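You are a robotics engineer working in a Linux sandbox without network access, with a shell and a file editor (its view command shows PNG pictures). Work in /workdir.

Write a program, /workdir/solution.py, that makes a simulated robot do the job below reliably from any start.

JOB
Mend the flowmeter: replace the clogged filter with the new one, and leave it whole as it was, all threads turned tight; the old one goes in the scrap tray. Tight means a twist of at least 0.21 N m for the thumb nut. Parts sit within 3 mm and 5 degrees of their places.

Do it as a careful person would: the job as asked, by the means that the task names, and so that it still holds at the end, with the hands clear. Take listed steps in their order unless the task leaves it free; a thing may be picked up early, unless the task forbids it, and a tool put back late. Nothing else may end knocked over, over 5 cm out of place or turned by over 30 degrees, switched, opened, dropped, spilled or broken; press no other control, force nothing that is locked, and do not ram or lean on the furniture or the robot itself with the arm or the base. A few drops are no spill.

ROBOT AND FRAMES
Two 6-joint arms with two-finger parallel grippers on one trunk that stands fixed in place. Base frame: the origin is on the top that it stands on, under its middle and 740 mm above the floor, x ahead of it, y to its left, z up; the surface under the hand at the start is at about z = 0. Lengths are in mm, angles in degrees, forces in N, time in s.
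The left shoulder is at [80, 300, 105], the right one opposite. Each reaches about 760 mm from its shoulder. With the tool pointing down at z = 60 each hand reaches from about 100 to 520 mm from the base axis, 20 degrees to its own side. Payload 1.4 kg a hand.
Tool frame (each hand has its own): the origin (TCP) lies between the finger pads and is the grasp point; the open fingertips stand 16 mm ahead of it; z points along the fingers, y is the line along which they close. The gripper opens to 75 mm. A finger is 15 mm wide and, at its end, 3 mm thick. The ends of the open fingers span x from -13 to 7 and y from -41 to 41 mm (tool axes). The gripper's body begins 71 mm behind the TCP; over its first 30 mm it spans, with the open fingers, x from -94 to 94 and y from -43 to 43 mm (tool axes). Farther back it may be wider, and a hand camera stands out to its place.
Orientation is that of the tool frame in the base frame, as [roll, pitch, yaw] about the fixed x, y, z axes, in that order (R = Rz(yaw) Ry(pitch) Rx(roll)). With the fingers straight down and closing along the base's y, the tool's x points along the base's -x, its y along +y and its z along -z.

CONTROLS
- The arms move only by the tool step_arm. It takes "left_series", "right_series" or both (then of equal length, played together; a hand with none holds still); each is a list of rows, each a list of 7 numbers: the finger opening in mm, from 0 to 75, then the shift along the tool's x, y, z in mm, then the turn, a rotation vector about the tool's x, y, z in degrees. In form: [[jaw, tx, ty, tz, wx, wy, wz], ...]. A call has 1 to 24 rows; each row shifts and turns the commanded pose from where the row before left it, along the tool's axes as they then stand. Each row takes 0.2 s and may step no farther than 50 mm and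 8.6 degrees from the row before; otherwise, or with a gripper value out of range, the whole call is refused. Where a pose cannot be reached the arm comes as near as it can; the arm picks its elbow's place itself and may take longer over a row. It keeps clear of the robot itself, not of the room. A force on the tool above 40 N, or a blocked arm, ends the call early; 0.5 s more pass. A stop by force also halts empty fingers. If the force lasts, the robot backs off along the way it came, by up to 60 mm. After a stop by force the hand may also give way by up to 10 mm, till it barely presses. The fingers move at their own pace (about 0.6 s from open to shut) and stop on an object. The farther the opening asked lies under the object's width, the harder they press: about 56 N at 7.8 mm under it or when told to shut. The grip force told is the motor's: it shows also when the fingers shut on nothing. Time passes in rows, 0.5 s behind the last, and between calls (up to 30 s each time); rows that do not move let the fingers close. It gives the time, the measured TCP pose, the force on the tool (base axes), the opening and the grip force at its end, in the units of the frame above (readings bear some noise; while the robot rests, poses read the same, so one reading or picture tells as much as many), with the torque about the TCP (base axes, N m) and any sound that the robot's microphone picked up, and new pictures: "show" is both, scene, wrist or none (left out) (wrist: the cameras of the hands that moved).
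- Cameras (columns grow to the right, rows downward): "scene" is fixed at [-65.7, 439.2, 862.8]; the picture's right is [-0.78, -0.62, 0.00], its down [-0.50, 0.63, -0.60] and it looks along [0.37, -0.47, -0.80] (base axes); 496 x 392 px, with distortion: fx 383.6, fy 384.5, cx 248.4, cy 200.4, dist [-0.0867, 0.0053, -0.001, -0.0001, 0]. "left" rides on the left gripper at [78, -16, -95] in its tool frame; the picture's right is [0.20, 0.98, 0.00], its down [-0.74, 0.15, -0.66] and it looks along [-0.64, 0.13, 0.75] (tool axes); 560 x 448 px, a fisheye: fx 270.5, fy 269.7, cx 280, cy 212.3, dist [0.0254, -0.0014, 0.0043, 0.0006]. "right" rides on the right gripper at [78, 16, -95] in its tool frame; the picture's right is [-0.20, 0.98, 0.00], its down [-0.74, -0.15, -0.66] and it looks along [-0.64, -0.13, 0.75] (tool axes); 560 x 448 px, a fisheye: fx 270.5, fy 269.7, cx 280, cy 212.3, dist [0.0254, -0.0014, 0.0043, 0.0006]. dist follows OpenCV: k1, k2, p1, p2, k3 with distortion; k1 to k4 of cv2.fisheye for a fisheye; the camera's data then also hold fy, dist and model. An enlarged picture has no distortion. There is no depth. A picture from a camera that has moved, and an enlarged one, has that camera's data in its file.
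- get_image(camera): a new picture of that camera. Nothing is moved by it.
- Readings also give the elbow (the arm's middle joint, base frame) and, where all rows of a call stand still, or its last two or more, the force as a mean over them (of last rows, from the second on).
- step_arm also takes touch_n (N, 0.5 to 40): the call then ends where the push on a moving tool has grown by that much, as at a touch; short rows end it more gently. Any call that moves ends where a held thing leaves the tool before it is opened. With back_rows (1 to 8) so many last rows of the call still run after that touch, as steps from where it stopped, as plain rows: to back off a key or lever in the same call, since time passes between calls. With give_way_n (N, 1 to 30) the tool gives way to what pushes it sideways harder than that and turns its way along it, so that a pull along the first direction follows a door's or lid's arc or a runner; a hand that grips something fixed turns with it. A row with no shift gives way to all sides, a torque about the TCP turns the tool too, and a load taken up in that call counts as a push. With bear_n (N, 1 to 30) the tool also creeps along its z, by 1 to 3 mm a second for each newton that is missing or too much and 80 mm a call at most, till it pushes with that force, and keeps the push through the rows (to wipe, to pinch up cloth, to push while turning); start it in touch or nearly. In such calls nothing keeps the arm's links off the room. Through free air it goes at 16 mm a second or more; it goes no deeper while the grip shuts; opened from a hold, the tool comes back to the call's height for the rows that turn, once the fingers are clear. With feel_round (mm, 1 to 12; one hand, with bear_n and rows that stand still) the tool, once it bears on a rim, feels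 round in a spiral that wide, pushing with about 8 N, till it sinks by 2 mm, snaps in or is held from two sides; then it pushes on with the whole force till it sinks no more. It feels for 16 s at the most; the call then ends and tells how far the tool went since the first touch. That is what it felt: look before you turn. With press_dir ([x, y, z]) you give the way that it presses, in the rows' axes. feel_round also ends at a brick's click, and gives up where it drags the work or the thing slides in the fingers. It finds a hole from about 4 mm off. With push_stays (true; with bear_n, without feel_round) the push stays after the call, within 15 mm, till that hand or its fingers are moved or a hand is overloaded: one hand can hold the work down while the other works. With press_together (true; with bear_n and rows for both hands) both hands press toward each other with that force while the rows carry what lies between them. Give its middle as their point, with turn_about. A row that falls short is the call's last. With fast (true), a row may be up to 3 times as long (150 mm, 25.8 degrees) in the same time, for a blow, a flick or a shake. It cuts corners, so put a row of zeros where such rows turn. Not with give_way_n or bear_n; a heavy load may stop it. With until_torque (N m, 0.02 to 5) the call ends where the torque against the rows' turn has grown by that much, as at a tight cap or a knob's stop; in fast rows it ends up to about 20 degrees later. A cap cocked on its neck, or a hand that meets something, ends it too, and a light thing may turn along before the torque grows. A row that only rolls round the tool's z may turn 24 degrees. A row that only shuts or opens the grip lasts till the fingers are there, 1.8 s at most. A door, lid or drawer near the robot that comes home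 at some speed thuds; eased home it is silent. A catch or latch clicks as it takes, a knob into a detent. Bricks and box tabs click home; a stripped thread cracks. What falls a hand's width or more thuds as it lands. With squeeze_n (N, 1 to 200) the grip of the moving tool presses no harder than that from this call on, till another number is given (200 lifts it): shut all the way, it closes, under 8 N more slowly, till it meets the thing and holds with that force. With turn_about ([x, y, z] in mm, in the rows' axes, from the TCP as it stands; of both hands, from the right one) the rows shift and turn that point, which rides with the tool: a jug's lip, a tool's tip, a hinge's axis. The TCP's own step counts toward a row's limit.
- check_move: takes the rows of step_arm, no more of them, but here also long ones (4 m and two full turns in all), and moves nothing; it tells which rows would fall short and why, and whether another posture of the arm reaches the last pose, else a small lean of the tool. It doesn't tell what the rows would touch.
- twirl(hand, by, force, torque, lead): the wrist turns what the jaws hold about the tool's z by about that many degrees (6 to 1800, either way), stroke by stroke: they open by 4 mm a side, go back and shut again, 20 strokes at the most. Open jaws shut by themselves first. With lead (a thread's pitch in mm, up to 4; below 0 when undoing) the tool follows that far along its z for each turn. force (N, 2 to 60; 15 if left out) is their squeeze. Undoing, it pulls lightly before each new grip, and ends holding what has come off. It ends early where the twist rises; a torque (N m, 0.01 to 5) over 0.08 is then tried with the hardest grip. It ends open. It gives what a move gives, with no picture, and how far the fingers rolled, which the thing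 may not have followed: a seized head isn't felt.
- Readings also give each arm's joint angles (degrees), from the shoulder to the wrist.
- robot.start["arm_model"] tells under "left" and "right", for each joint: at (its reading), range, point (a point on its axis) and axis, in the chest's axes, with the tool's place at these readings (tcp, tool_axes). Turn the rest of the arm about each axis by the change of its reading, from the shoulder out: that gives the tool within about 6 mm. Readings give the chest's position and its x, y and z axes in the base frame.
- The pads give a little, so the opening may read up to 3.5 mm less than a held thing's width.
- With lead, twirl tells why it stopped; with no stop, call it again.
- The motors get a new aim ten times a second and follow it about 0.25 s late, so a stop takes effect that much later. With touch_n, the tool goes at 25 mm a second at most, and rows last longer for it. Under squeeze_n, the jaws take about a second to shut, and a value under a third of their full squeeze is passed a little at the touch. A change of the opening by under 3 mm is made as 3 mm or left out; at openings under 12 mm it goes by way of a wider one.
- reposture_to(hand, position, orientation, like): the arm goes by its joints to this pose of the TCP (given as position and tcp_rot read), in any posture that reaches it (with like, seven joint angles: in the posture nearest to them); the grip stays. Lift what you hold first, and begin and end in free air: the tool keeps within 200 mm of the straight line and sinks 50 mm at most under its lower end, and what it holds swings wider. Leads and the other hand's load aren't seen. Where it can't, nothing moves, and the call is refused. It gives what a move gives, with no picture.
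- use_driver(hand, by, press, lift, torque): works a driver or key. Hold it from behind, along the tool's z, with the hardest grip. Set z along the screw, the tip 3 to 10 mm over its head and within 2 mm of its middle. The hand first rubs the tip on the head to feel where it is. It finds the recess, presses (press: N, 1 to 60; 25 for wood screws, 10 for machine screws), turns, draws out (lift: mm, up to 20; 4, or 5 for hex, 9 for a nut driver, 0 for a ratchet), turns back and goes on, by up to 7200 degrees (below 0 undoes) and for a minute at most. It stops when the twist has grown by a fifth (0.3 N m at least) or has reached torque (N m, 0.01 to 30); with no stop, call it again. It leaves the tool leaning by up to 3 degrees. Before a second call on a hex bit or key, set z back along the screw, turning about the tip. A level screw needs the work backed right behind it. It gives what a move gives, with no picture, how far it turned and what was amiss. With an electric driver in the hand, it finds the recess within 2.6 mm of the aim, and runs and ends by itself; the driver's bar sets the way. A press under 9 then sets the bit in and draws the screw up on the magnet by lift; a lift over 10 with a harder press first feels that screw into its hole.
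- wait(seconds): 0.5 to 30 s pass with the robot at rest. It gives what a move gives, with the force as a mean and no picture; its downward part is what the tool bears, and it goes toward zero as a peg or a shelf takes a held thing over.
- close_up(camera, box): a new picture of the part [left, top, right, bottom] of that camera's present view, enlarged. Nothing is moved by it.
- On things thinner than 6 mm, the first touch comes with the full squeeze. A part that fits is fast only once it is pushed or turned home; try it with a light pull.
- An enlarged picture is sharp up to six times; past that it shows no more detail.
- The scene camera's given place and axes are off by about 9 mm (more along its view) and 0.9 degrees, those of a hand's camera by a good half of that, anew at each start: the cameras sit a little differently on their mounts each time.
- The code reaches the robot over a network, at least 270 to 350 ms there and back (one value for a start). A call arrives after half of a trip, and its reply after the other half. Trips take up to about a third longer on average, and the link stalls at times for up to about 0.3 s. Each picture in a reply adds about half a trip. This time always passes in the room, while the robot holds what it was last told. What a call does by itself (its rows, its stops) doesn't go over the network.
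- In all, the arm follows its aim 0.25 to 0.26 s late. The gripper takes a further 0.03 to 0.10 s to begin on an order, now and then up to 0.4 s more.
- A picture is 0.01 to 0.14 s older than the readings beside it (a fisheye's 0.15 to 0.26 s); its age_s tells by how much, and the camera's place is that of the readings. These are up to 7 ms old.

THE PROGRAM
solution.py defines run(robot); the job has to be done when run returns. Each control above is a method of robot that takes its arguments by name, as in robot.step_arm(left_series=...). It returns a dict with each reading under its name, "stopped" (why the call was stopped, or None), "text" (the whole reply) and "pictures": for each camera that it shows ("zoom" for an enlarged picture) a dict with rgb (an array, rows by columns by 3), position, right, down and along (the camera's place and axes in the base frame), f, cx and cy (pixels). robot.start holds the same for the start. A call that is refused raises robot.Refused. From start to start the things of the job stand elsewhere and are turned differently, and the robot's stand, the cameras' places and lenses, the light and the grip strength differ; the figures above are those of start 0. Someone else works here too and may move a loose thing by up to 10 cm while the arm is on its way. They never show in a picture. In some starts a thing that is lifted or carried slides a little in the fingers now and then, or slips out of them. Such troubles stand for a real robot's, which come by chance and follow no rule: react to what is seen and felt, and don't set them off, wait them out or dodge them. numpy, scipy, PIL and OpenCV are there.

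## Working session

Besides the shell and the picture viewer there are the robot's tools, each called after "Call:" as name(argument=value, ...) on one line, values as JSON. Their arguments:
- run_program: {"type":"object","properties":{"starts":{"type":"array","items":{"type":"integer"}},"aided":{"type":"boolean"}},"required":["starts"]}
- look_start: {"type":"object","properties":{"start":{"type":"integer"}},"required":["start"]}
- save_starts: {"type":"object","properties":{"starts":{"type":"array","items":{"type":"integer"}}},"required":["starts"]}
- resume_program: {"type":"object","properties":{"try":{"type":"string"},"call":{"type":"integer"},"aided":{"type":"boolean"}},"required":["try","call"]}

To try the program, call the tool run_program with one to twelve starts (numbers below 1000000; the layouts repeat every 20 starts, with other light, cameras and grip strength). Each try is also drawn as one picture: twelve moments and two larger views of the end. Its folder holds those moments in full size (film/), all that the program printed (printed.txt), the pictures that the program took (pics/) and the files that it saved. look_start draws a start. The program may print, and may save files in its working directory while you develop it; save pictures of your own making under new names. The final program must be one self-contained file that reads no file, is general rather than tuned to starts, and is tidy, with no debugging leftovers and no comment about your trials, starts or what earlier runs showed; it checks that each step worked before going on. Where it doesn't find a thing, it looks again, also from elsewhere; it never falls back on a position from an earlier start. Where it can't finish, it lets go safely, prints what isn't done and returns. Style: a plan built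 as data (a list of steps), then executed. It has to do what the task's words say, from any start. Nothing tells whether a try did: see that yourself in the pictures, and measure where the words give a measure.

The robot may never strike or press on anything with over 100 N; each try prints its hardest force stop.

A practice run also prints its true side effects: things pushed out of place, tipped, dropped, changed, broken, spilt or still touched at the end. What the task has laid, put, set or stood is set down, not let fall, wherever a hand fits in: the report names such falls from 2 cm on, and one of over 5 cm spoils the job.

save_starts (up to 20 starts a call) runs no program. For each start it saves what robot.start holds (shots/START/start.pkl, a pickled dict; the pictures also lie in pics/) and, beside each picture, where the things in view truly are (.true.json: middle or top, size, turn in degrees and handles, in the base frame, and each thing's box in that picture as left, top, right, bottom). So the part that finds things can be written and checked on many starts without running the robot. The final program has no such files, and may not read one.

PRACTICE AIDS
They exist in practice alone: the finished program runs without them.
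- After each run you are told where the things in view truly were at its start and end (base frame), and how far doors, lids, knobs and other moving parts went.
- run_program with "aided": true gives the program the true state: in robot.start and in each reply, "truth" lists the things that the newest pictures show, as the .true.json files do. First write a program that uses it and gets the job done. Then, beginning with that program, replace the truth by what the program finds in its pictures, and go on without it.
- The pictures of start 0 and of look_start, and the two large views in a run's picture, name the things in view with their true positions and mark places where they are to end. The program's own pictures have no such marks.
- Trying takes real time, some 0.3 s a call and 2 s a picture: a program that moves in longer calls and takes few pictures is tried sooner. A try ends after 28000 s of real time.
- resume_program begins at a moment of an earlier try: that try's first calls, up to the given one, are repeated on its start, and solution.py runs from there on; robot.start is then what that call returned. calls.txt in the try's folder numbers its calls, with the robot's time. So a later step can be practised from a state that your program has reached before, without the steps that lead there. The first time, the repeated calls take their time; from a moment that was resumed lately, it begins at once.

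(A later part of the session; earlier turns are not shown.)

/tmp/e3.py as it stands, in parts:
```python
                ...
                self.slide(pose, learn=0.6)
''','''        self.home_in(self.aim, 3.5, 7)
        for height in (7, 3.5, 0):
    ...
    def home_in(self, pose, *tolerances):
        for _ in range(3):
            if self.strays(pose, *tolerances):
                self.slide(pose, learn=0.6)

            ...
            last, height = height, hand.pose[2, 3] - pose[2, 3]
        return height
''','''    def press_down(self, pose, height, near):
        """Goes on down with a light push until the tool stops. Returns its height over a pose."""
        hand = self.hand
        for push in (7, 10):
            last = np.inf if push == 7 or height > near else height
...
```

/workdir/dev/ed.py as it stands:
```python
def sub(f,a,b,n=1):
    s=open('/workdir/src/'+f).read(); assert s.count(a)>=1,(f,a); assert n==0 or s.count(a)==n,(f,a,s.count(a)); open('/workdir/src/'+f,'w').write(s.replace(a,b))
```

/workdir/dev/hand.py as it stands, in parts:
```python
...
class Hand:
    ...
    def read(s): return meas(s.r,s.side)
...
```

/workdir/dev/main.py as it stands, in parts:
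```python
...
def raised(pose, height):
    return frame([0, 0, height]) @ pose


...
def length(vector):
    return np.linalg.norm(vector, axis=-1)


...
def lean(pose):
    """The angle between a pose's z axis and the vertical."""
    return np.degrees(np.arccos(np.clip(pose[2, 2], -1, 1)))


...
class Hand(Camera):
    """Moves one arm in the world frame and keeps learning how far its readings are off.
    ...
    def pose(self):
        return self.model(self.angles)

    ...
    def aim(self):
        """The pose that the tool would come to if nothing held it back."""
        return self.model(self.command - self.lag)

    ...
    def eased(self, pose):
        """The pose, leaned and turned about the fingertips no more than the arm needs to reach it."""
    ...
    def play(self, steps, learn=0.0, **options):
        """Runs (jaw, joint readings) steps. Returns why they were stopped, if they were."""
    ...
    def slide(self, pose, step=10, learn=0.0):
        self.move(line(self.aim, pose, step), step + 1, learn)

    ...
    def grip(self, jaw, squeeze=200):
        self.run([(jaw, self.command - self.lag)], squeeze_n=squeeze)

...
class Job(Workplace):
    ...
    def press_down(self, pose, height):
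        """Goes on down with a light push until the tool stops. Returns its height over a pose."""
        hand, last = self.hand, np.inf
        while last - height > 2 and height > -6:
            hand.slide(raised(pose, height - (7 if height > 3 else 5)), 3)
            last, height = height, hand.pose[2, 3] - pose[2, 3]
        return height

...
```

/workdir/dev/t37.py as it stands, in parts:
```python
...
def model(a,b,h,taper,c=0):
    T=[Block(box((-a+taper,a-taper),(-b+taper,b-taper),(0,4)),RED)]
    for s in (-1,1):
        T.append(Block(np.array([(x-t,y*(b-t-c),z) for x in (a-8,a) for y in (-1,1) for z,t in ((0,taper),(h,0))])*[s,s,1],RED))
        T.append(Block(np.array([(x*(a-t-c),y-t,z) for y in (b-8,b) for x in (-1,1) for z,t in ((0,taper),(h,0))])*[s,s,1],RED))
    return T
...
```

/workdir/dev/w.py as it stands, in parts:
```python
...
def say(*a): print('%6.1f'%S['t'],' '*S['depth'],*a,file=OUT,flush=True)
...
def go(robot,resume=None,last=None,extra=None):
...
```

```bash
cd /workdir; python3 - <<'EOF'
s=open('/tmp/e3.py').read()
s=s.replace("self.home_in(self.aim, 3.5, 7)","self.home_in(self.eased(raised(pose, self.aim[2, 3] - pose[2, 3])), 3.5, 7)")
a=s.index("        hand = self.hand\n        for push in (7, 10):"); b=s.index("        return height\n''')",a)
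s=s[:a]+'''        hand, push = self.hand, 7
        while height > -6:
            hand.slide(raised(pose, height - (push if height > near else 5)), 3)
            last, height = height, hand.pose[2, 3] - pose[2, 3]
            if last - height < 2:
                if height < near or push > 7:
                    break
                push = 11
'''+s[b:]
s+='''
sub('6_job.py',"""        lag = hand.lag
""","""        lag, near = hand.lag, min(0.6 * entry, 4) if entry else 3.5 + length(goal[:2, 3]) / 100
""")
sub('6_job.py',"""            height = self.press_down(pose, entry + 4)
            if height < (2 if entry else 3.5 + length(goal[:2, 3]) / 100):
""","""            height = self.press_down(pose, entry + 4, near)
            if height < near:
""")
'''
open('/tmp/e3.py','w').write(s)
EOF
python3 /tmp/e3.py && python3 dev/build.py; sed -n '/def press_down/,/does not go down/p' dev/main.py; cat dev/mock.py | head -80
```

```text
    def press_down(self, pose, height, near):
        """Goes on down with a light push until the tool stops. Returns its height over a pose."""
        hand, push = self.hand, 7
        while height > -6:
            hand.slide(raised(pose, height - (push if height > near else 5)), 3)
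            last, height = height, hand.pose[2, 3] - pose[2, 3]
            if last - height < 2:
                if height < near or push > 7:
                    break
                push = 11
        return height

    def put(self, goal, entry):
        """Sets the held part down at its goal; where it meets a rim, it is lifted and tried again."""
        hand, part = self.hand, self.hand.held
        self.check_hold()
        self.travel(hand.eased(raised(goal @ inverse(hand.hold), entry + HEADROOM + 2)))
        lag, near = hand.lag, min(0.6 * entry, 4) if entry else 3.5 + length(goal[:2, 3]) / 100
        for x, y, yaw in NUDGES:
            if length(goal[:2, 3]) < 120:
                self.look_at_meter()
            self.check_hold()
            pose = goal @ frame([x, y, 0], rz(yaw)) @ inverse(hand.hold)
            hand.ease_down(raised(pose, entry + 4))
            height = self.press_down(pose, entry + 4, near)
            if height < near:
                hand.slide(raised(pose, height - 1))
                part.pose = level(hand.pose @ hand.hold)
                return self.let_go(part)
            hand.lag = lag
            hand.slide(raised(pose, entry + HEADROOM + 8), 5)
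        raise Failed(f"the {part.name} does not go down to its place")
# kinematic mock: python3 dev/mock.py layouts seed  (seed>0: loose things get moved)
import os; os.environ['OMP_NUM_THREADS']=os.environ['OPENBLAS_NUM_THREADS']='1'
import traceback,sys,pickle,json,glob,time; sys.path.insert(0,'/workdir/dev')
import main as M
from main import *
cv2.setNumThreads(1); np.set_printoptions(precision=0,suppress=True,linewidth=200)
class Ref(Exception): pass
class Robot:
    Refused=Ref
    def __init__(s,n):
        s.start=pickle.load(open(f'/workdir/shots/{n}/start.pkl','rb')); s.r=dict(s.start); s.t=0; s.worst={}; s.job=None; s.step=''
        s.T={k:frame(s.r[k+'_position'],Rotation.from_euler('xyz',s.r[k+'_tcp_rot'],True).as_matrix()) for k in FOOT}
        s.things={}
        for f in glob.glob(f'/workdir/shots/{n}/pics/*.true.json'):
            d=json.load(open(f)); s.things.update({t['name']:t for t in (d if isinstance(d,list) else d['things'])})
        s.meter=((np.array(s.things['inlet nozzle']['centre'])-[17,0,93])/10).round()*10
        s.tall={}
        for k in ('leaflet','carton','calculator','notebook'):
            if k in s.things:
                t=s.things[k]; a,b,c=np.array(t['size'])/2
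                P=box((-a,a),(-b,b),[0])+(box((-a,a),(30,40),[2*c]) if k=='leaflet' else box((-a,a),(-b,b),[2*c]))
                s.tall[k]=Block(P,UNKNOWN).moved(frame([*(t['centre']-s.meter)[:2],0],rz(t['yaw'])))
    def note(s,k,v):
        if v<s.worst.get(k,(1e9,))[0]: s.worst[k]=(round(v),s.step,'/'.join(f.name for f in traceback.extract_stack() if f.name in 'inspect take put take_stance spin tighten hover use'.split()))
    def step_arm(s,**kw):
        k='left' if 'left_series' in kw else 'right'; s.r=dict(s.r,text='',stopped=None); j=s.job; h=j.hands[k!='left']
        for row in kw[k+'_series']:
            f=3 if kw.get('fast') else 1
            if length(np.array(row[1:4]))>50*f or length(np.array(row[4:]))>8.6*f: raise Ref(f'row too long {row}')
            s.T[k]=s.T[k]@frame(row[1:4],turn(np.radians(row[4:]))); s.t+=.2
            q=backward(frame(-FOOT[k])@s.T[k]); s.note('limit',min(*(q-JOINT_LOW),*(JOINT_HIGH-q)))
            cam=rz(-q[0])@apply(forward(q),HAND_CAMERA); tip=apply(forward(q),FINGERTIPS)
            s.note('self',min(length(cam-[0,0,min(cam[2],-30)])-112,length(tip[:2])-160+.5*(tip[2]+105)))
            if j.truth:
                P=frame(-s.meter)@s.T[k]; pts=apply(P,hand_points(row[0]))
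                if h.held: pts=np.vstack([pts,apply(P@h.hold,h.held.points)])
                A=rz(q[0]); p=FOOT[k]-s.meter+A[:,0]*20; J=[p]
                for a,l in zip(q[1:4],([0,0,UPPER_ARM],FOREARM,[0,0,WRIST])): A=A@ry(a); p=p+A@l; J.append(p)
                J.append(apply(P,[-44,0,-90])); arm=np.vstack([np.linspace(a,b,8) for a,b in zip(J,J[1:])])
                for n,b in s.tall.items(): s.note(n[:4],b.distance(pts).min()); s.note(n[:4]+'A',b.distance(arm).min()-40)
                s.note('pole',length(arm[:,:2]+s.meter[:2]).min()-65)
        gap=row[0]
        if h.held: gap=h.held.width-1.5
        elif gap<19: gap=min(j.parts[2:-1],key=lambda p:length(j.truth[p][:3,3]+[0,0,p.grip_height]-apply(h.pose,FINGERTIPS))).width-1.5
        s.t+=1; s.r.update({k+'_finger_gap':gap,k+'_position':s.T[k][:3,3],k+'_tcp_rot':Rotation.from_matrix(s.T[k][:3,:3]).as_euler('xyz',True),k+'_torque':[0,0,.6*(row[0]==0)]}); return s.r
    def wait(s,**kw): return s.r
    def check_move(s,**kw): return dict(text='')
    def reposture_to(s,**kw): return s.r
class FakePic:
    def __init__(s,j): s.j=j
    def hues(s,p):
        j=s.j; S=[x.moved(j.truth[q]) for q in j.truth for x in q.solids]+list(j.rb.tall.values())
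        W=TABLE+j.rb.meter
        return np.where((np.min([x.distance(TABLE) for x in S],0)>0)&(W[...,0]>-30)&(abs(W[...,1])<680),GREEN,METAL)
class J(Job):
    truth=None
    def look_at_meter(s): return True
    def check_hold(s): return True
    def find_meter(s):
        rb=s.rb; m=frame(rb.meter); s.scene.mount=s.scene.mount@m; s.posts.pose=inverse(m)
        for h in s.hands: h.anchor=inverse(m)@h.anchor
        s.truth={p:p.pose.copy() for p in s.parts if p.pose is not None}
        for p in (s.new_filter,s.tray): t=rb.things[p.name]; s.truth[p]=frame([*(t['centre']-rb.meter)[:2],0],rz(t['yaw']))
        return True
    def seen(s,part,camera):
        v=camera.view; return len(Outline(camera.lens,part.solids,v@s.truth[part],s.bodies(camera,part)).points)
    def sight(s,part,camera,guess,doubt=3,yaws=0,share=0):
        if length(guess[:3,3]-s.truth[part][:3,3])<9 and s.seen(part,camera)>14: part.pose=s.truth[part].copy(); return True
        return False
    def spot(s,part,camera):
        if camera is s.scene or s.seen(part,camera)>14: part.pose=s.truth[part].copy(); return True
    def press_down(s,pose,h): s.hand.slide(pose); return 0
    def let_go(s,part): s.truth[part]=part.pose.copy(); Job.let_go(s,part)
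    def spin(s,nut,st,turns,sq): Job.spin(s,nut,st,.1,sq); nut.pose[2,3]=70 if sq>40 else 62; s.rb.note('stroke',abs(st[1]-st[2]))
    def free_spot(s,p,*a): r=Job.free_spot(s,p,*a); s.log.append('%s@%s'%(p.name[-6:],r[:2,3]+s.rb.meter[:2])); return r
    def take(s,p,*a): r=Job.take(s,p,*a); s.log.append(s.hand.side[0].upper()); return r
Hand.calibrate_mount=lambda h:True
def shove(j,p,rng):
    for _ in range(50):
        P=frame([*polar(rng.uniform(50,100),rng.uniform(0,360)),0])@j.truth[p]@frame(axes=rz(rng.uniform(-20,20))); P[2,3]=0
```

```bash
cd /workdir; sed -i 's/def press_down(s,pose,h):/def press_down(s,pose,h,near):/' dev/mock.py; cat >> dev/w.py <<'EOF'
def inject2(robot,odds,most=3,seed=0):
    """dev only: lets held parts fall at a random row of their real way"""
    rng=np.random.default_rng(int(abs(robot.start['left_position'][0]*977+robot.start['right_position'][1]*131))+seed); left=[most]; _t=Job.travel; _r=Hand.run; due=[None]
    def travel(j,goal):
        h=j.hand; names=[f.f_code.co_name for f in (sys._getframe(k) for k in range(1,7))]
        if h.held and left[0] and 'recover' not in names and 'tip_over' not in names and rng.random()<odds.get(h.held.name.split()[1],0):
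            due[0]=rng.uniform(0,1); left[0]-=1
        try: _t(j,goal)
        finally: due[0]=None
    def run(h,steps,learn=0.0,**kw):
        if due[0] is not None and h.held:
            rise=sys._getframe(2).f_code.co_name=='rise'; u=due[0]
            if not rise or u<0.25:
                k=int(len(steps)*(u*4 if rise else max(u-0.25,0)/0.75 if u>=0.25 else u)); due[0]=None; w=h.held.width
                P=h.model(steps[k][1])@h.hold; say('!! INJECTED DROP',h.held.name,P[:3,3],'lean %d'%lean(P),'row',k,'of',len(steps))
                h.play(steps[:k]+[(min(w+12,75),a) for _,a in steps[k:k+2]]+[(min(w+12,75),steps[k:k+2][-1][1])]); h.grip(0)
        return _r(h,steps,learn,**kw)
    Job.travel=travel; Hand.run=run
EOF
python3 dev/mock.py 'range(0,20,4)' 0 2>&1 | cut -c1-250
```

```text
0 t701 rt68 L L L nozzle@[310. 280.] L htener@[ 175. -115.] L R R R R L L L {}
4 t686 rt55 L L L nozzle@[155.  50.] L htener@[260. -80.] L R L L L L L L {}
8 t692 rt52 L L L nozzle@[155.  50.] L htener@[305. 255.] L R L L L L L L {}
12 t633 rt60 L L L nozzle@[325. 480.] L htener@[365.  45.] L L L L L L L L {}
16 t711 rt60 L L L nozzle@[155.  50.] L htener@[145. -60.] L R L L L L L L {}
```

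```bash
cd /workdir; cat > solution.py <<'EOF'
import sys; sys.path.insert(0,'/workdir/dev')
from w import *
def run(robot):
    inject2(robot,dict(nut=.35,filter=.35,straightener=.35,nozzle=.35),4); go(robot)
EOF
```

```text
(no output)
```

Call:
run_program(starts=[52,53,54,55,56,57,58,59,60,61,62,63], aided=true)

```text
start 52: the program ran to its end; ended at 1115 s after 567 calls; force stops 0; side effects: none; picture: runs/034_start52/film.png
truly, at the start (base frame, mm): new filter middle [203.0, 227.0, 14.0], turned 29.0 degrees; flow straightener middle [360.0, 250.0, 91.0], turned -90.0 degrees; inlet nozzle middle [377.0, 250.0, 93.0], turned -90.0 degrees; thumb nut middle [428.0, 250.0, 70.0], turned -90.0 degrees; thumb nut middle [326.0, 309.0, 70.0], turned -90.0 degrees; thumb nut middle [326.0, 191.0, 70.0], turned -90.0 degrees; scrap top [223.0, 60.0, 4.0], turned -91.0 degrees; leaflet middle [625.0, 300.0, 133.0], turned -84.0 degrees; notebook middle [640.0, -280.0, 7.0], turned -104.0 degrees; scrap tray middle [223.0, 60.0, 20.0], turned -91.0 degrees; calculator middle [690.0, -90.0, 10.0], turned -84.0 degrees
truly, at the end (base frame, mm): new filter middle [203.0, 227.0, 14.0], turned 29.0 degrees; flow straightener middle [358.0, 198.0, 80.0], turned 0.0 degrees; inlet nozzle middle [353.0, 491.0, 37.0], turned -46.0 degrees; thumb nut middle [394.0, 307.0, 64.0], turned 132.0 degrees; thumb nut middle [292.0, 250.0, 64.0], turned 143.0 degrees; thumb nut middle [394.0, 192.0, 64.0], turned 5.0 degrees; clogged filter middle [360.0, 251.0, 64.0], turned -91.0 degrees; scrap top [223.0, 60.0, 4.0], turned -91.0 degrees
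Trouble: the thumb nut 1 slipped from the fingers
Trouble: the inlet nozzle slipped from the fingers
Trouble: the flow straightener slipped from the fingers
Trouble: neither hand can get there
Trouble: neither hand can get there
Trouble: neither hand can get there
Trouble: neither hand can get there
Trouble: neither hand can get there
NOT DONE take off the flow straightener

start 53: the program ran to its end; ended at 2357 s after 1211 calls; force stops 0; side effects: fm clogged was dropped, not set down; picture: runs/034_start53/film.png
truly, at the start (base frame, mm): new filter middle [229.0, 167.0, 14.0], turned 123.0 degrees; flow straightener middle [360.0, 0.0, 91.0], turned -90.0 degrees; inlet nozzle middle [377.0, 0.0, 93.0], turned -90.0 degrees; thumb nut middle [428.0, 0.0, 70.0], turned -90.0 degrees; thumb nut middle [326.0, 59.0, 70.0], turned -90.0 degrees; thumb nut middle [326.0, -59.0, 70.0], turned -90.0 degrees; scrap top [398.0, -270.0, 4.0], turned -94.0 degrees; scrap tray middle [398.0, -270.0, 20.0], turned -94.0 degrees; calculator middle [690.0, -340.0, 10.0], turned -84.0 degrees; carton middle [680.0, 470.0, 40.0], turned -85.0 degrees; leaflet middle [667.0, 78.0, 133.0], turned -88.0 degrees; notebook middle [640.0, -530.0, 7.0], turned -104.0 degrees
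truly, at the end (base frame, mm): inlet nozzle middle [376.0, 0.0, 93.0], turned -90.0 degrees; thumb nut middle [428.0, 0.0, 70.0], turned -43.0 degrees; thumb nut middle [326.0, 59.0, 70.0], turned -1.0 degrees; thumb nut middle [326.0, -59.0, 70.0], turned 43.0 degrees; clogged filter middle [396.0, -268.0, 18.0], turned -129.0 degrees; scrap top [398.0, -270.0, 4.0], turned -94.0 degrees; scrap tray middle [398.0, -270.0, 20.0], turned -94.0 degrees
Trouble: the thumb nut 2 slipped from the fingers
Trouble: the thumb nut 3 slipped from the fingers
Trouble: the thumb nut 3 slipped from the fingers
Trouble: the clogged filter slipped from the fingers
done t=2357

start 54: the program ran to its end; ended at 1861 s after 1070 calls; force stops 0; side effects: none; picture: runs/034_start54/film.png
truly, at the start (base frame, mm): new filter middle [269.0, 446.0, 14.0], turned -163.0 degrees; flow straightener middle [310.0, 250.0, 91.0], turned -90.0 degrees; inlet nozzle middle [327.0, 249.0, 93.0], turned -91.0 degrees; thumb nut middle [378.0, 250.0, 70.0], turned -90.0 degrees; thumb nut middle [276.0, 309.0, 70.0], turned -90.0 degrees; thumb nut middle [276.0, 191.0, 70.0], turned -90.0 degrees; scrap top [330.0, -69.0, 4.0], turned -59.0 degrees; notebook middle [590.0, -280.0, 7.0], turned -104.0 degrees; leaflet middle [544.0, 270.0, 133.0], turned -91.0 degrees; scrap tray middle [330.0, -69.0, 20.0], turned -59.0 degrees; calculator middle [640.0, -90.0, 10.0], turned -84.0 degrees
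truly, at the end (base frame, mm): new filter middle [269.0, 446.0, 14.0], turned -163.0 degrees; flow straightener middle [312.0, 254.0, 96.0], turned -90.0 degrees; inlet nozzle middle [330.0, 256.0, 101.0], turned -89.0 degrees; thumb nut middle [346.0, 310.0, 64.0], turned 106.0 degrees; thumb nut middle [241.0, 250.0, 64.0], turned -72.0 degrees; thumb nut middle [344.0, 191.0, 64.0], turned -132.0 degrees; clogged filter middle [310.0, 250.0, 64.0], turned -92.0 degrees; scrap top [330.0, -69.0, 4.0], turned -59.0 degrees; leaflet middle [544.0, 270.0, 133.0], turned -91.0 degrees
Trouble: the thumb nut 1 slipped from the fingers
Trouble: the inlet nozzle slipped from the fingers
Trouble: the inlet nozzle slipped from the fingers
Trouble: the inlet nozzle is not to be seen
Trouble: the inlet nozzle is not to be seen
Trouble: the inlet nozzle is not to be seen
Trouble: the inlet nozzle is not to be seen
Trouble: the inlet nozzle is not to be seen
NOT DONE take off the inlet nozzle

start 55: the program ran to its end; ended at 2265 s after 1313 calls; force stops 2, the hardest at 44 N; side effects: none; picture: runs/034_start55/film.png
truly, at the start (base frame, mm): new filter middle [143.0, 200.0, 14.0], turned 146.0 degrees; flow straightener middle [310.0, 200.0, 91.0], turned -90.0 degrees; inlet nozzle middle [327.0, 200.0, 93.0], turned -90.0 degrees; thumb nut middle [378.0, 200.0, 70.0], turned -90.0 degrees; thumb nut middle [276.0, 259.0, 70.0], turned -90.0 degrees; thumb nut middle [276.0, 141.0, 70.0], turned -90.0 degrees; scrap top [192.0, -45.0, 4.0], turned -63.0 degrees; leaflet middle [626.0, 315.0, 133.0], turned -88.0 degrees; notebook middle [590.0, -330.0, 7.0], turned -104.0 degrees; calculator middle [640.0, -140.0, 10.0], turned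 -84.0 degrees; scrap tray middle [192.0, -45.0, 20.0], turned -63.0 degrees; carton middle [630.0, 670.0, 40.0], turned -85.0 degrees
truly, at the end (base frame, mm): flow straightener middle [311.0, 200.0, 91.0], turned -91.0 degrees; inlet nozzle middle [328.0, 199.0, 93.0], turned -90.0 degrees; thumb nut middle [378.0, 200.0, 70.0], turned -26.0 degrees; thumb nut middle [276.0, 259.0, 70.0], turned -44.0 degrees; thumb nut middle [276.0, 141.0, 70.0], turned -107.0 degrees; clogged filter middle [191.0, -47.0, 18.0], turned -138.0 degrees; scrap top [192.0, -45.0, 4.0], turned -63.0 degrees
Trouble: the thumb nut 1 slipped from the fingers
Trouble: the thumb nut 1 slipped from the fingers
Trouble: the thumb nut 2 slipped from the fingers
Trouble: the left arm was stopped: stopped in row 2 (left hand): the force on the tool passed its limit at 43 N (the readings are from after the stop); the commanded pose is now the measured one
Trouble: the left arm was stopped: stopped in row 2 (left hand): the force on the tool passed its limit at 44 N (the readings are from after the stop); the commanded pose is now the measured one
Trouble: the thumb nut 3 slipped from the fingers
done t=2265

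start 56: the program ran to its end; ended at 744 s after 424 calls; force stops 0; side effects: none; picture: runs/034_start56/film.png
truly, at the start (base frame, mm): new filter middle [299.0, 312.0, 14.0], turned -57.0 degrees; flow straightener middle [360.0, 100.0, 91.0], turned -90.0 degrees; inlet nozzle middle [377.0, 100.0, 93.0], turned -90.0 degrees; thumb nut middle [428.0, 100.0, 70.0], turned -90.0 degrees; thumb nut middle [326.0, 159.0, 70.0], turned -90.0 degrees; thumb nut middle [326.0, 41.0, 70.0], turned -90.0 degrees; scrap top [360.0, -210.0, 4.0], turned -88.0 degrees; scrap tray middle [360.0, -210.0, 20.0], turned -88.0 degrees; notebook middle [640.0, -430.0, 7.0], turned -104.0 degrees; leaflet middle [637.0, 97.0, 133.0], turned -82.0 degrees; calculator middle [690.0, -240.0, 10.0], turned -84.0 degrees; carton middle [680.0, 570.0, 40.0], turned -85.0 degrees
truly, at the end (base frame, mm): new filter middle [299.0, 312.0, 14.0], turned -57.0 degrees; flow straightener middle [360.0, 100.0, 91.0], turned -90.0 degrees; inlet nozzle middle [377.0, 100.0, 93.0], turned -90.0 degrees; thumb nut middle [395.0, 159.0, 64.0], turned -134.0 degrees; thumb nut middle [203.0, -19.0, 8.0], turned -167.0 degrees; thumb nut middle [326.0, 41.0, 70.0], turned -90.0 degrees; scrap top [360.0, -211.0, 4.0], turned -88.0 degrees; scrap tray middle [360.0, -211.0, 20.0], turned -88.0 degrees
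Trouble: the thumb nut 2 slipped from the fingers
Trouble: the right hand is held back
Trouble: the right hand is held back
Trouble: the right hand is held back
Trouble: the right hand is held back
Trouble: the right hand is held back
NOT DONE take off thumb nut 2

start 57: the program ran to its end; ended at 1945 s after 1049 calls; force stops 0; side effects: none; picture: runs/034_start57/film.png
truly, at the start (base frame, mm): new filter middle [161.0, 124.0, 14.0], turned -47.0 degrees; flow straightener middle [360.0, 100.0, 91.0], turned -90.0 degrees; inlet nozzle middle [377.0, 100.0, 93.0], turned -90.0 degrees; thumb nut middle [428.0, 100.0, 70.0], turned -90.0 degrees; thumb nut middle [326.0, 159.0, 70.0], turned -90.0 degrees; thumb nut middle [326.0, 41.0, 70.0], turned -90.0 degrees; scrap top [347.0, -261.0, 4.0], turned -106.0 degrees; scrap tray middle [347.0, -261.0, 20.0], turned -106.0 degrees; notebook middle [640.0, -430.0, 7.0], turned -104.0 degrees; leaflet middle [592.0, 62.0, 133.0], turned -82.0 degrees; calculator middle [690.0, -240.0, 10.0], turned -84.0 degrees; carton middle [680.0, 570.0, 40.0], turned -85.0 degrees
truly, at the end (base frame, mm): new filter middle [161.0, 124.0, 14.0], turned -47.0 degrees; flow straightener middle [356.0, 100.0, 95.0], turned -94.0 degrees; inlet nozzle middle [370.0, 100.0, 105.0], turned -90.0 degrees; thumb nut middle [394.0, 159.0, 64.0], turned -96.0 degrees; thumb nut middle [291.0, 99.0, 64.0], turned 123.0 degrees; thumb nut middle [393.0, 43.0, 64.0], turned -73.0 degrees; clogged filter middle [360.0, 100.0, 65.0], turned -87.0 degrees; scrap top [347.0, -261.0, 4.0], turned -106.0 degrees; scrap tray middle [347.0, -261.0, 20.0], turned -106.0 degrees
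Trouble: the inlet nozzle slipped from the fingers
Trouble: the inlet nozzle slipped from the fingers
Trouble: the inlet nozzle is not to be seen
Trouble: the inlet nozzle is not to be seen
Trouble: the inlet nozzle is not to be seen
Trouble: the inlet nozzle is not to be seen
Trouble: the inlet nozzle is not to be seen
NOT DONE take off the inlet nozzle

start 58: the program ran to its end; ended at 2297 s after 1292 calls; force stops 0; side effects: none; picture: runs/034_start58/film.png
truly, at the start (base frame, mm): new filter middle [235.0, 279.0, 14.0], turned -5.0 degrees; flow straightener middle [310.0, 100.0, 91.0], turned -90.0 degrees; inlet nozzle middle [327.0, 100.0, 93.0], turned -90.0 degrees; thumb nut middle [378.0, 100.0, 70.0], turned -90.0 degrees; thumb nut middle [276.0, 159.0, 70.0], turned -90.0 degrees; thumb nut middle [276.0, 41.0, 70.0], turned -90.0 degrees; scrap top [305.0, -205.0, 4.0], turned -95.0 degrees; scrap tray middle [305.0, -205.0, 20.0], turned -95.0 degrees; leaflet middle [560.0, 126.0, 133.0], turned -76.0 degrees; notebook middle [590.0, -430.0, 7.0], turned -104.0 degrees; calculator middle [640.0, -240.0, 10.0], turned -84.0 degrees; carton middle [630.0, 570.0, 40.0], turned -85.0 degrees
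truly, at the end (base frame, mm): flow straightener middle [309.0, 100.0, 91.0], turned -90.0 degrees; inlet nozzle middle [326.0, 100.0, 93.0], turned -90.0 degrees; thumb nut middle [378.0, 100.0, 70.0], turned 111.0 degrees; thumb nut middle [276.0, 159.0, 70.0], turned -170.0 degrees; thumb nut middle [276.0, 41.0, 70.0], turned 179.0 degrees; clogged filter middle [305.0, -206.0, 18.0], turned -150.0 degrees; scrap top [305.0, -205.0, 4.0], turned -95.0 degrees; scrap tray middle [305.0, -205.0, 20.0], turned -95.0 degrees
Trouble: the thumb nut 1 slipped from the fingers
Trouble: the thumb nut 2 slipped from the fingers
Trouble: the thumb nut 2 does not come off
Trouble: the clogged filter slipped from the fingers
Trouble: row 1 steps farther than a row can; nothing moved
Trouble: the inlet nozzle is no longer where it was
done t=2297

start 59: the program ran to its end; ended at 1733 s after 927 calls; force stops 0; side effects: none; picture: runs/034_start59/film.png
truly, at the start (base frame, mm): new filter middle [286.0, 503.0, 14.0], turned -43.0 degrees; flow straightener middle [360.0, 250.0, 91.0], turned -90.0 degrees; inlet nozzle middle [377.0, 250.0, 93.0], turned -90.0 degrees; thumb nut middle [428.0, 250.0, 70.0], turned -90.0 degrees; thumb nut middle [326.0, 309.0, 70.0], turned -90.0 degrees; thumb nut middle [326.0, 191.0, 70.0], turned -90.0 degrees; scrap top [313.0, 31.0, 4.0], turned -106.0 degrees; leaflet middle [609.0, 302.0, 133.0], turned -81.0 degrees; notebook middle [640.0, -280.0, 7.0], turned -104.0 degrees; scrap tray middle [313.0, 31.0, 20.0], turned -106.0 degrees; calculator middle [690.0, -90.0, 10.0], turned -84.0 degrees
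truly, at the end (base frame, mm): new filter middle [286.0, 503.0, 14.0], turned -43.0 degrees; flow straightener middle [362.0, 246.0, 94.0], turned -92.0 degrees; inlet nozzle middle [380.0, 244.0, 100.0], turned -91.0 degrees; thumb nut middle [394.0, 309.0, 64.0], turned 120.0 degrees; thumb nut middle [292.0, 249.0, 64.0], turned 144.0 degrees; thumb nut middle [395.0, 191.0, 64.0], turned -131.0 degrees; clogged filter middle [360.0, 250.0, 66.0], turned -97.0 degrees; scrap top [313.0, 31.0, 4.0], turned -106.0 degrees
Trouble: the thumb nut 3 slipped from the fingers
Trouble: the inlet nozzle slipped from the fingers
Trouble: the inlet nozzle is not to be seen
Trouble: the inlet nozzle is not to be seen
Trouble: the inlet nozzle is not to be seen
Trouble: the inlet nozzle is not to be seen
Trouble: the inlet nozzle is not to be seen
Trouble: the inlet nozzle is not to be seen
NOT DONE take off the inlet nozzle

start 60: the program ran to its end; ended at 2786 s after 1638 calls; force stops 0; side effects: none; picture: runs/034_start60/film.png
truly, at the start (base frame, mm): new filter middle [159.0, 197.0, 14.0], turned -121.0 degrees; flow straightener middle [310.0, 50.0, 91.0], turned -90.0 degrees; inlet nozzle middle [327.0, 50.0, 93.0], turned -90.0 degrees; thumb nut middle [378.0, 50.0, 70.0], turned -90.0 degrees; thumb nut middle [276.0, 109.0, 70.0], turned -90.0 degrees; thumb nut middle [276.0, -9.0, 70.0], turned -90.0 degrees; scrap top [337.0, -289.0, 4.0], turned -111.0 degrees; scrap tray middle [337.0, -289.0, 20.0], turned -111.0 degrees; calculator middle [640.0, -290.0, 10.0], turned -84.0 degrees; notebook middle [590.0, -480.0, 7.0], turned -104.0 degrees; carton middle [630.0, 520.0, 40.0], turned -85.0 degrees; leaflet middle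 [637.0, 52.0, 133.0], turned -91.0 degrees
truly, at the end (base frame, mm): flow straightener middle [310.0, 49.0, 91.0], turned -91.0 degrees; inlet nozzle middle [327.0, 49.0, 93.0], turned -90.0 degrees; thumb nut middle [378.0, 50.0, 70.0], turned -82.0 degrees; thumb nut middle [276.0, 109.0, 70.0], turned 54.0 degrees; thumb nut middle [276.0, -9.0, 70.0], turned 119.0 degrees; clogged filter middle [339.0, -288.0, 18.0], turned -168.0 degrees; scrap top [337.0, -289.0, 4.0], turned -111.0 degrees; scrap tray middle [337.0, -289.0, 20.0], turned -111.0 degrees; notebook middle [590.0, -480.0, 7.0], turned -104.0 degrees
Trouble: the new filter is not to be seen
Trouble: the inlet nozzle slipped from the fingers
Trouble: the inlet nozzle is not to be seen
Trouble: the inlet nozzle is not to be seen
Trouble: the inlet nozzle is not to be seen
Trouble: the clogged filter slipped from the fingers
Trouble: the inlet nozzle slipped from the fingers
Trouble: the thumb nut 1 slipped from the fingers
done t=2785

start 61: the program ran to its end; ended at 2791 s after 1580 calls; force stops 0; side effects: none; picture: runs/034_start61/film.png
truly, at the start (base frame, mm): new filter middle [253.0, 562.0, 14.0], turned -53.0 degrees; flow straightener middle [360.0, 250.0, 91.0], turned -90.0 degrees; inlet nozzle middle [377.0, 250.0, 93.0], turned -90.0 degrees; thumb nut middle [428.0, 250.0, 70.0], turned -90.0 degrees; thumb nut middle [326.0, 309.0, 70.0], turned -90.0 degrees; thumb nut middle [326.0, 191.0, 70.0], turned -90.0 degrees; leaflet middle [603.0, 262.0, 133.0], turned -92.0 degrees; notebook middle [640.0, -280.0, 7.0], turned -104.0 degrees; scrap tray middle [284.0, 5.0, 20.0], turned -59.0 degrees; calculator middle [690.0, -90.0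, 10.0], turned -84.0 degrees
truly, at the end (base frame, mm): new filter middle [253.0, 562.0, 14.0], turned -53.0 degrees; flow straightener middle [357.0, 253.0, 95.0], turned -89.0 degrees; inlet nozzle middle [372.0, 257.0, 112.0], turned -90.0 degrees; thumb nut middle [395.0, 308.0, 64.0], turned -119.0 degrees; thumb nut middle [292.0, 251.0, 64.0], turned -83.0 degrees; clogged filter middle [359.0, 251.0, 64.0], turned -92.0 degrees; scrap top [284.0, 5.0, 4.0], turned -59.0 degrees
Trouble: the thumb nut 1 slipped from the fingers
Trouble: the thumb nut 1 does not come off
Trouble: the thumb nut 1 does not come off
Trouble: the thumb nut 3 slipped from the fingers
Trouble: the thumb nut 3 slipped from the fingers
Trouble: the inlet nozzle slipped from the fingers
Trouble: the inlet nozzle is not to be seen
Trouble: the inlet nozzle is not to be seen
Trouble: the inlet nozzle is not to be seen
Trouble: the inlet nozzle is not to be seen
Trouble: the inlet nozzle is not to be seen
Trouble: the inlet nozzle is not to be seen
NOT DONE take off the inlet nozzle

start 62: the program ran to its end; ended at 2192 s after 1196 calls; force stops 0; side effects: none; picture: runs/034_start62/film.png
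truly, at the start (base frame, mm): new filter middle [211.0, 176.0, 14.0], turned 159.0 degrees; flow straightener middle [360.0, 100.0, 91.0], turned -90.0 degrees; inlet nozzle middle [377.0, 100.0, 93.0], turned -90.0 degrees; thumb nut middle [428.0, 100.0, 70.0], turned -90.0 degrees; thumb nut middle [326.0, 159.0, 70.0], turned -90.0 degrees; thumb nut middle [326.0, 41.0, 70.0], turned -90.0 degrees; scrap top [321.0, -175.0, 4.0], turned -78.0 degrees; scrap tray middle [321.0, -175.0, 20.0], turned -78.0 degrees; leaflet middle [641.0, 191.0, 133.0], turned -87.0 degrees; notebook middle [640.0, -430.0, 7.0], turned -104.0 degrees; calculator middle [690.0, -240.0, 10.0], turned -84.0 degrees; carton middle [680.0, 570.0, 40.0], turned -85.0 degrees
truly, at the end (base frame, mm): flow straightener middle [360.0, 101.0, 91.0], turned -75.0 degrees; inlet nozzle middle [376.0, 101.0, 93.0], turned -90.0 degrees; thumb nut middle [428.0, 100.0, 70.0], turned -110.0 degrees; thumb nut middle [326.0, 159.0, 70.0], turned 55.0 degrees; thumb nut middle [326.0, 41.0, 70.0], turned -158.0 degrees; clogged filter middle [322.0, -177.0, 18.0], turned -123.0 degrees; scrap top [321.0, -175.0, 4.0], turned -78.0 degrees; scrap tray middle [321.0, -175.0, 20.0], turned -78.0 degrees
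Trouble: the thumb nut 3 slipped from the fingers
Trouble: the thumb nut 3 slipped from the fingers
Trouble: the left hand is held back
Trouble: the left hand is held back
Trouble: the left hand is held back
Trouble: the clogged filter slipped from the fingers
done t=2192

start 63: the program ran to its end; ended at 1964 s after 1073 calls; force stops 0; side effects: none; picture: runs/034_start63/film.png
truly, at the start (base frame, mm): new filter middle [381.0, 320.0, 14.0], turned 166.0 degrees; flow straightener middle [360.0, 150.0, 91.0], turned -90.0 degrees; inlet nozzle middle [377.0, 150.0, 93.0], turned -90.0 degrees; thumb nut middle [428.0, 150.0, 70.0], turned -90.0 degrees; thumb nut middle [326.0, 209.0, 70.0], turned -90.0 degrees; thumb nut middle [326.0, 91.0, 70.0], turned -90.0 degrees; scrap top [256.0, -110.0, 4.0], turned -128.0 degrees; leaflet middle [615.0, 150.0, 133.0], turned -106.0 degrees; scrap tray middle [256.0, -110.0, 20.0], turned -128.0 degrees; notebook middle [640.0, -380.0, 7.0], turned -104.0 degrees; calculator middle [690.0, -190.0, 10.0], turned -84.0 degrees; carton middle [680.0, 620.0, 40.0], turned -85.0 degrees
truly, at the end (base frame, mm): flow straightener middle [360.0, 150.0, 91.0], turned -85.0 degrees; inlet nozzle middle [377.0, 151.0, 93.0], turned -90.0 degrees; thumb nut middle [428.0, 150.0, 70.0], turned 124.0 degrees; thumb nut middle [326.0, 209.0, 70.0], turned 151.0 degrees; thumb nut middle [326.0, 91.0, 70.0], turned 119.0 degrees; clogged filter middle [257.0, -112.0, 18.0], turned -128.0 degrees; scrap top [256.0, -110.0, 4.0], turned -128.0 degrees; scrap tray middle [256.0, -110.0, 20.0], turned -128.0 degrees
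Trouble: the thumb nut 2 slipped from the fingers
Trouble: the thumb nut 2 slipped from the fingers
Trouble: the thumb nut 2 slipped from the fingers
Trouble: the inlet nozzle slipped from the fingers
done t=1964
```

```bash
cd /workdir; grep -h "INJECTED\|left the tool.*Lost" runs/034_*/trace.txt | wc -l; for s in 52 53 54 55 56 57 58 59 60 61 62 63; do echo "$s: $(grep 'INJECTED' runs/034_start$s/trace.txt | sed 's/.*DROP//; s/  */ /g; s/ lean.*//; s/thumb //; s/inlet //' | tr '\n' ';')"; done; for s in 54 57 59 61 52; do grep -n "sight inlet nozzle left False\|sight flow straightener left True" runs/034_start$s/trace.txt | tail -40 | head -3 | cut -c1-150; done
```

```text
37
52:  nut 1 [34. 58.9 73. ]; nozzle [ 0.3 1.6 130.6]; flow straightener [ 10.4 -36.7 90.3];
53:  nut 2 [-33.9 58.6 106.5]; nut 3 [-34.3 -58.3 108.2]; nut 3 [-33.7 -57.7 110.4]; clogged filter [ 37.5 -269.5 81.8];
54:  nut 1 [ 68.9 -0.3 105.1]; nozzle [ 0.8 0.1 130.4]; nozzle [ 1.4 1.4 130.4];
55:  nut 1 [ 69.6 -0.1 105.1]; nut 1 [ 198.5 -120.3 28.1]; nut 2 [-33.7 58.8 110. ]; nut 3 [ 6.3 -56.9 75.4];
56: 
57:  nozzle [ -0.1 -0. 130.3]; nozzle [ 0.4 1. 130.5];
58:  nut 1 [ 66.8 0.4 105.1]; nut 2 [-33. 58.9 110.4]; clogged filter [-0.8 0.4 79.8]; clogged filter [ -9.6 -309.9 21. ];
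59:  nut 3 [-36.5 -58.7 106. ]; nozzle [ 0.2 2.1 130.2];
60:  clogged filter [ 26.4 -337.8 62.5]; nozzle [-150.4 -192.1 21.4]; nut 1 [32.7 59.7 76.4];
61:  nut 1 [ 68.8 -0. 105.1]; nut 3 [-34.4 -59.4 105.1]; nut 3 [-33.5 -58.6 105.1]; nozzle [ 1.6 1. 130.1];
62:  nut 3 [-33.4 -59.2 105.1]; nut 3 [-33.3 -59.8 105.1]; flow straightener [ 0.6 0.6 94.1]; clogged filter [ 0.1 0.6 84. ];
63:  nut 2 [-33.5 58.3 114. ]; nut 2 [-34.2 59.3 105.2]; nut 2 [-34.8 59.9 114. ]; nozzle [ 1.8 0.2 130.4];
637:1331.6    sight inlet nozzle left False #1524 share 0.13 n 14 P0
679:1417.2   sight inlet nozzle left False #1688 share 0.15 n 22 P0
681:1417.2    sight inlet nozzle left False #1697 share 0.29 n 19 P0
773:1672.5    sight inlet nozzle left False #1985 share 0.19 n 19 P0
780:1690.7    sight inlet nozzle left False #2021 share 0.17 n 11 P0
781:1690.7    sight inlet nozzle left False #2030 share 0.22 n 21 P0
574:1317.5    sight inlet nozzle left False #1463 share 0.14 n 21 P0
575:1317.5    sight inlet nozzle left False #1472 share 0.35 n 31 P0
617:1406.2   sight inlet nozzle left False #1636 share 0.13 n 20 P0
1234:2432.1    sight inlet nozzle left False #3034 share 0.21 n 16 P0
1237:2445.5    sight inlet nozzle left False #3043 share 0.23 n 20 P0
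1238:2445.5    sight inlet nozzle left False #3052 share 0.25 n 41 P0
254: 680.1    sight inlet nozzle left False #91 share 0.18 n 29 P0
256: 680.1     sight inlet nozzle left False #100 share 0.26 n 16 P0
257: 680.1     sight inlet nozzle left False #109 share 0.19 n 33 P0
```

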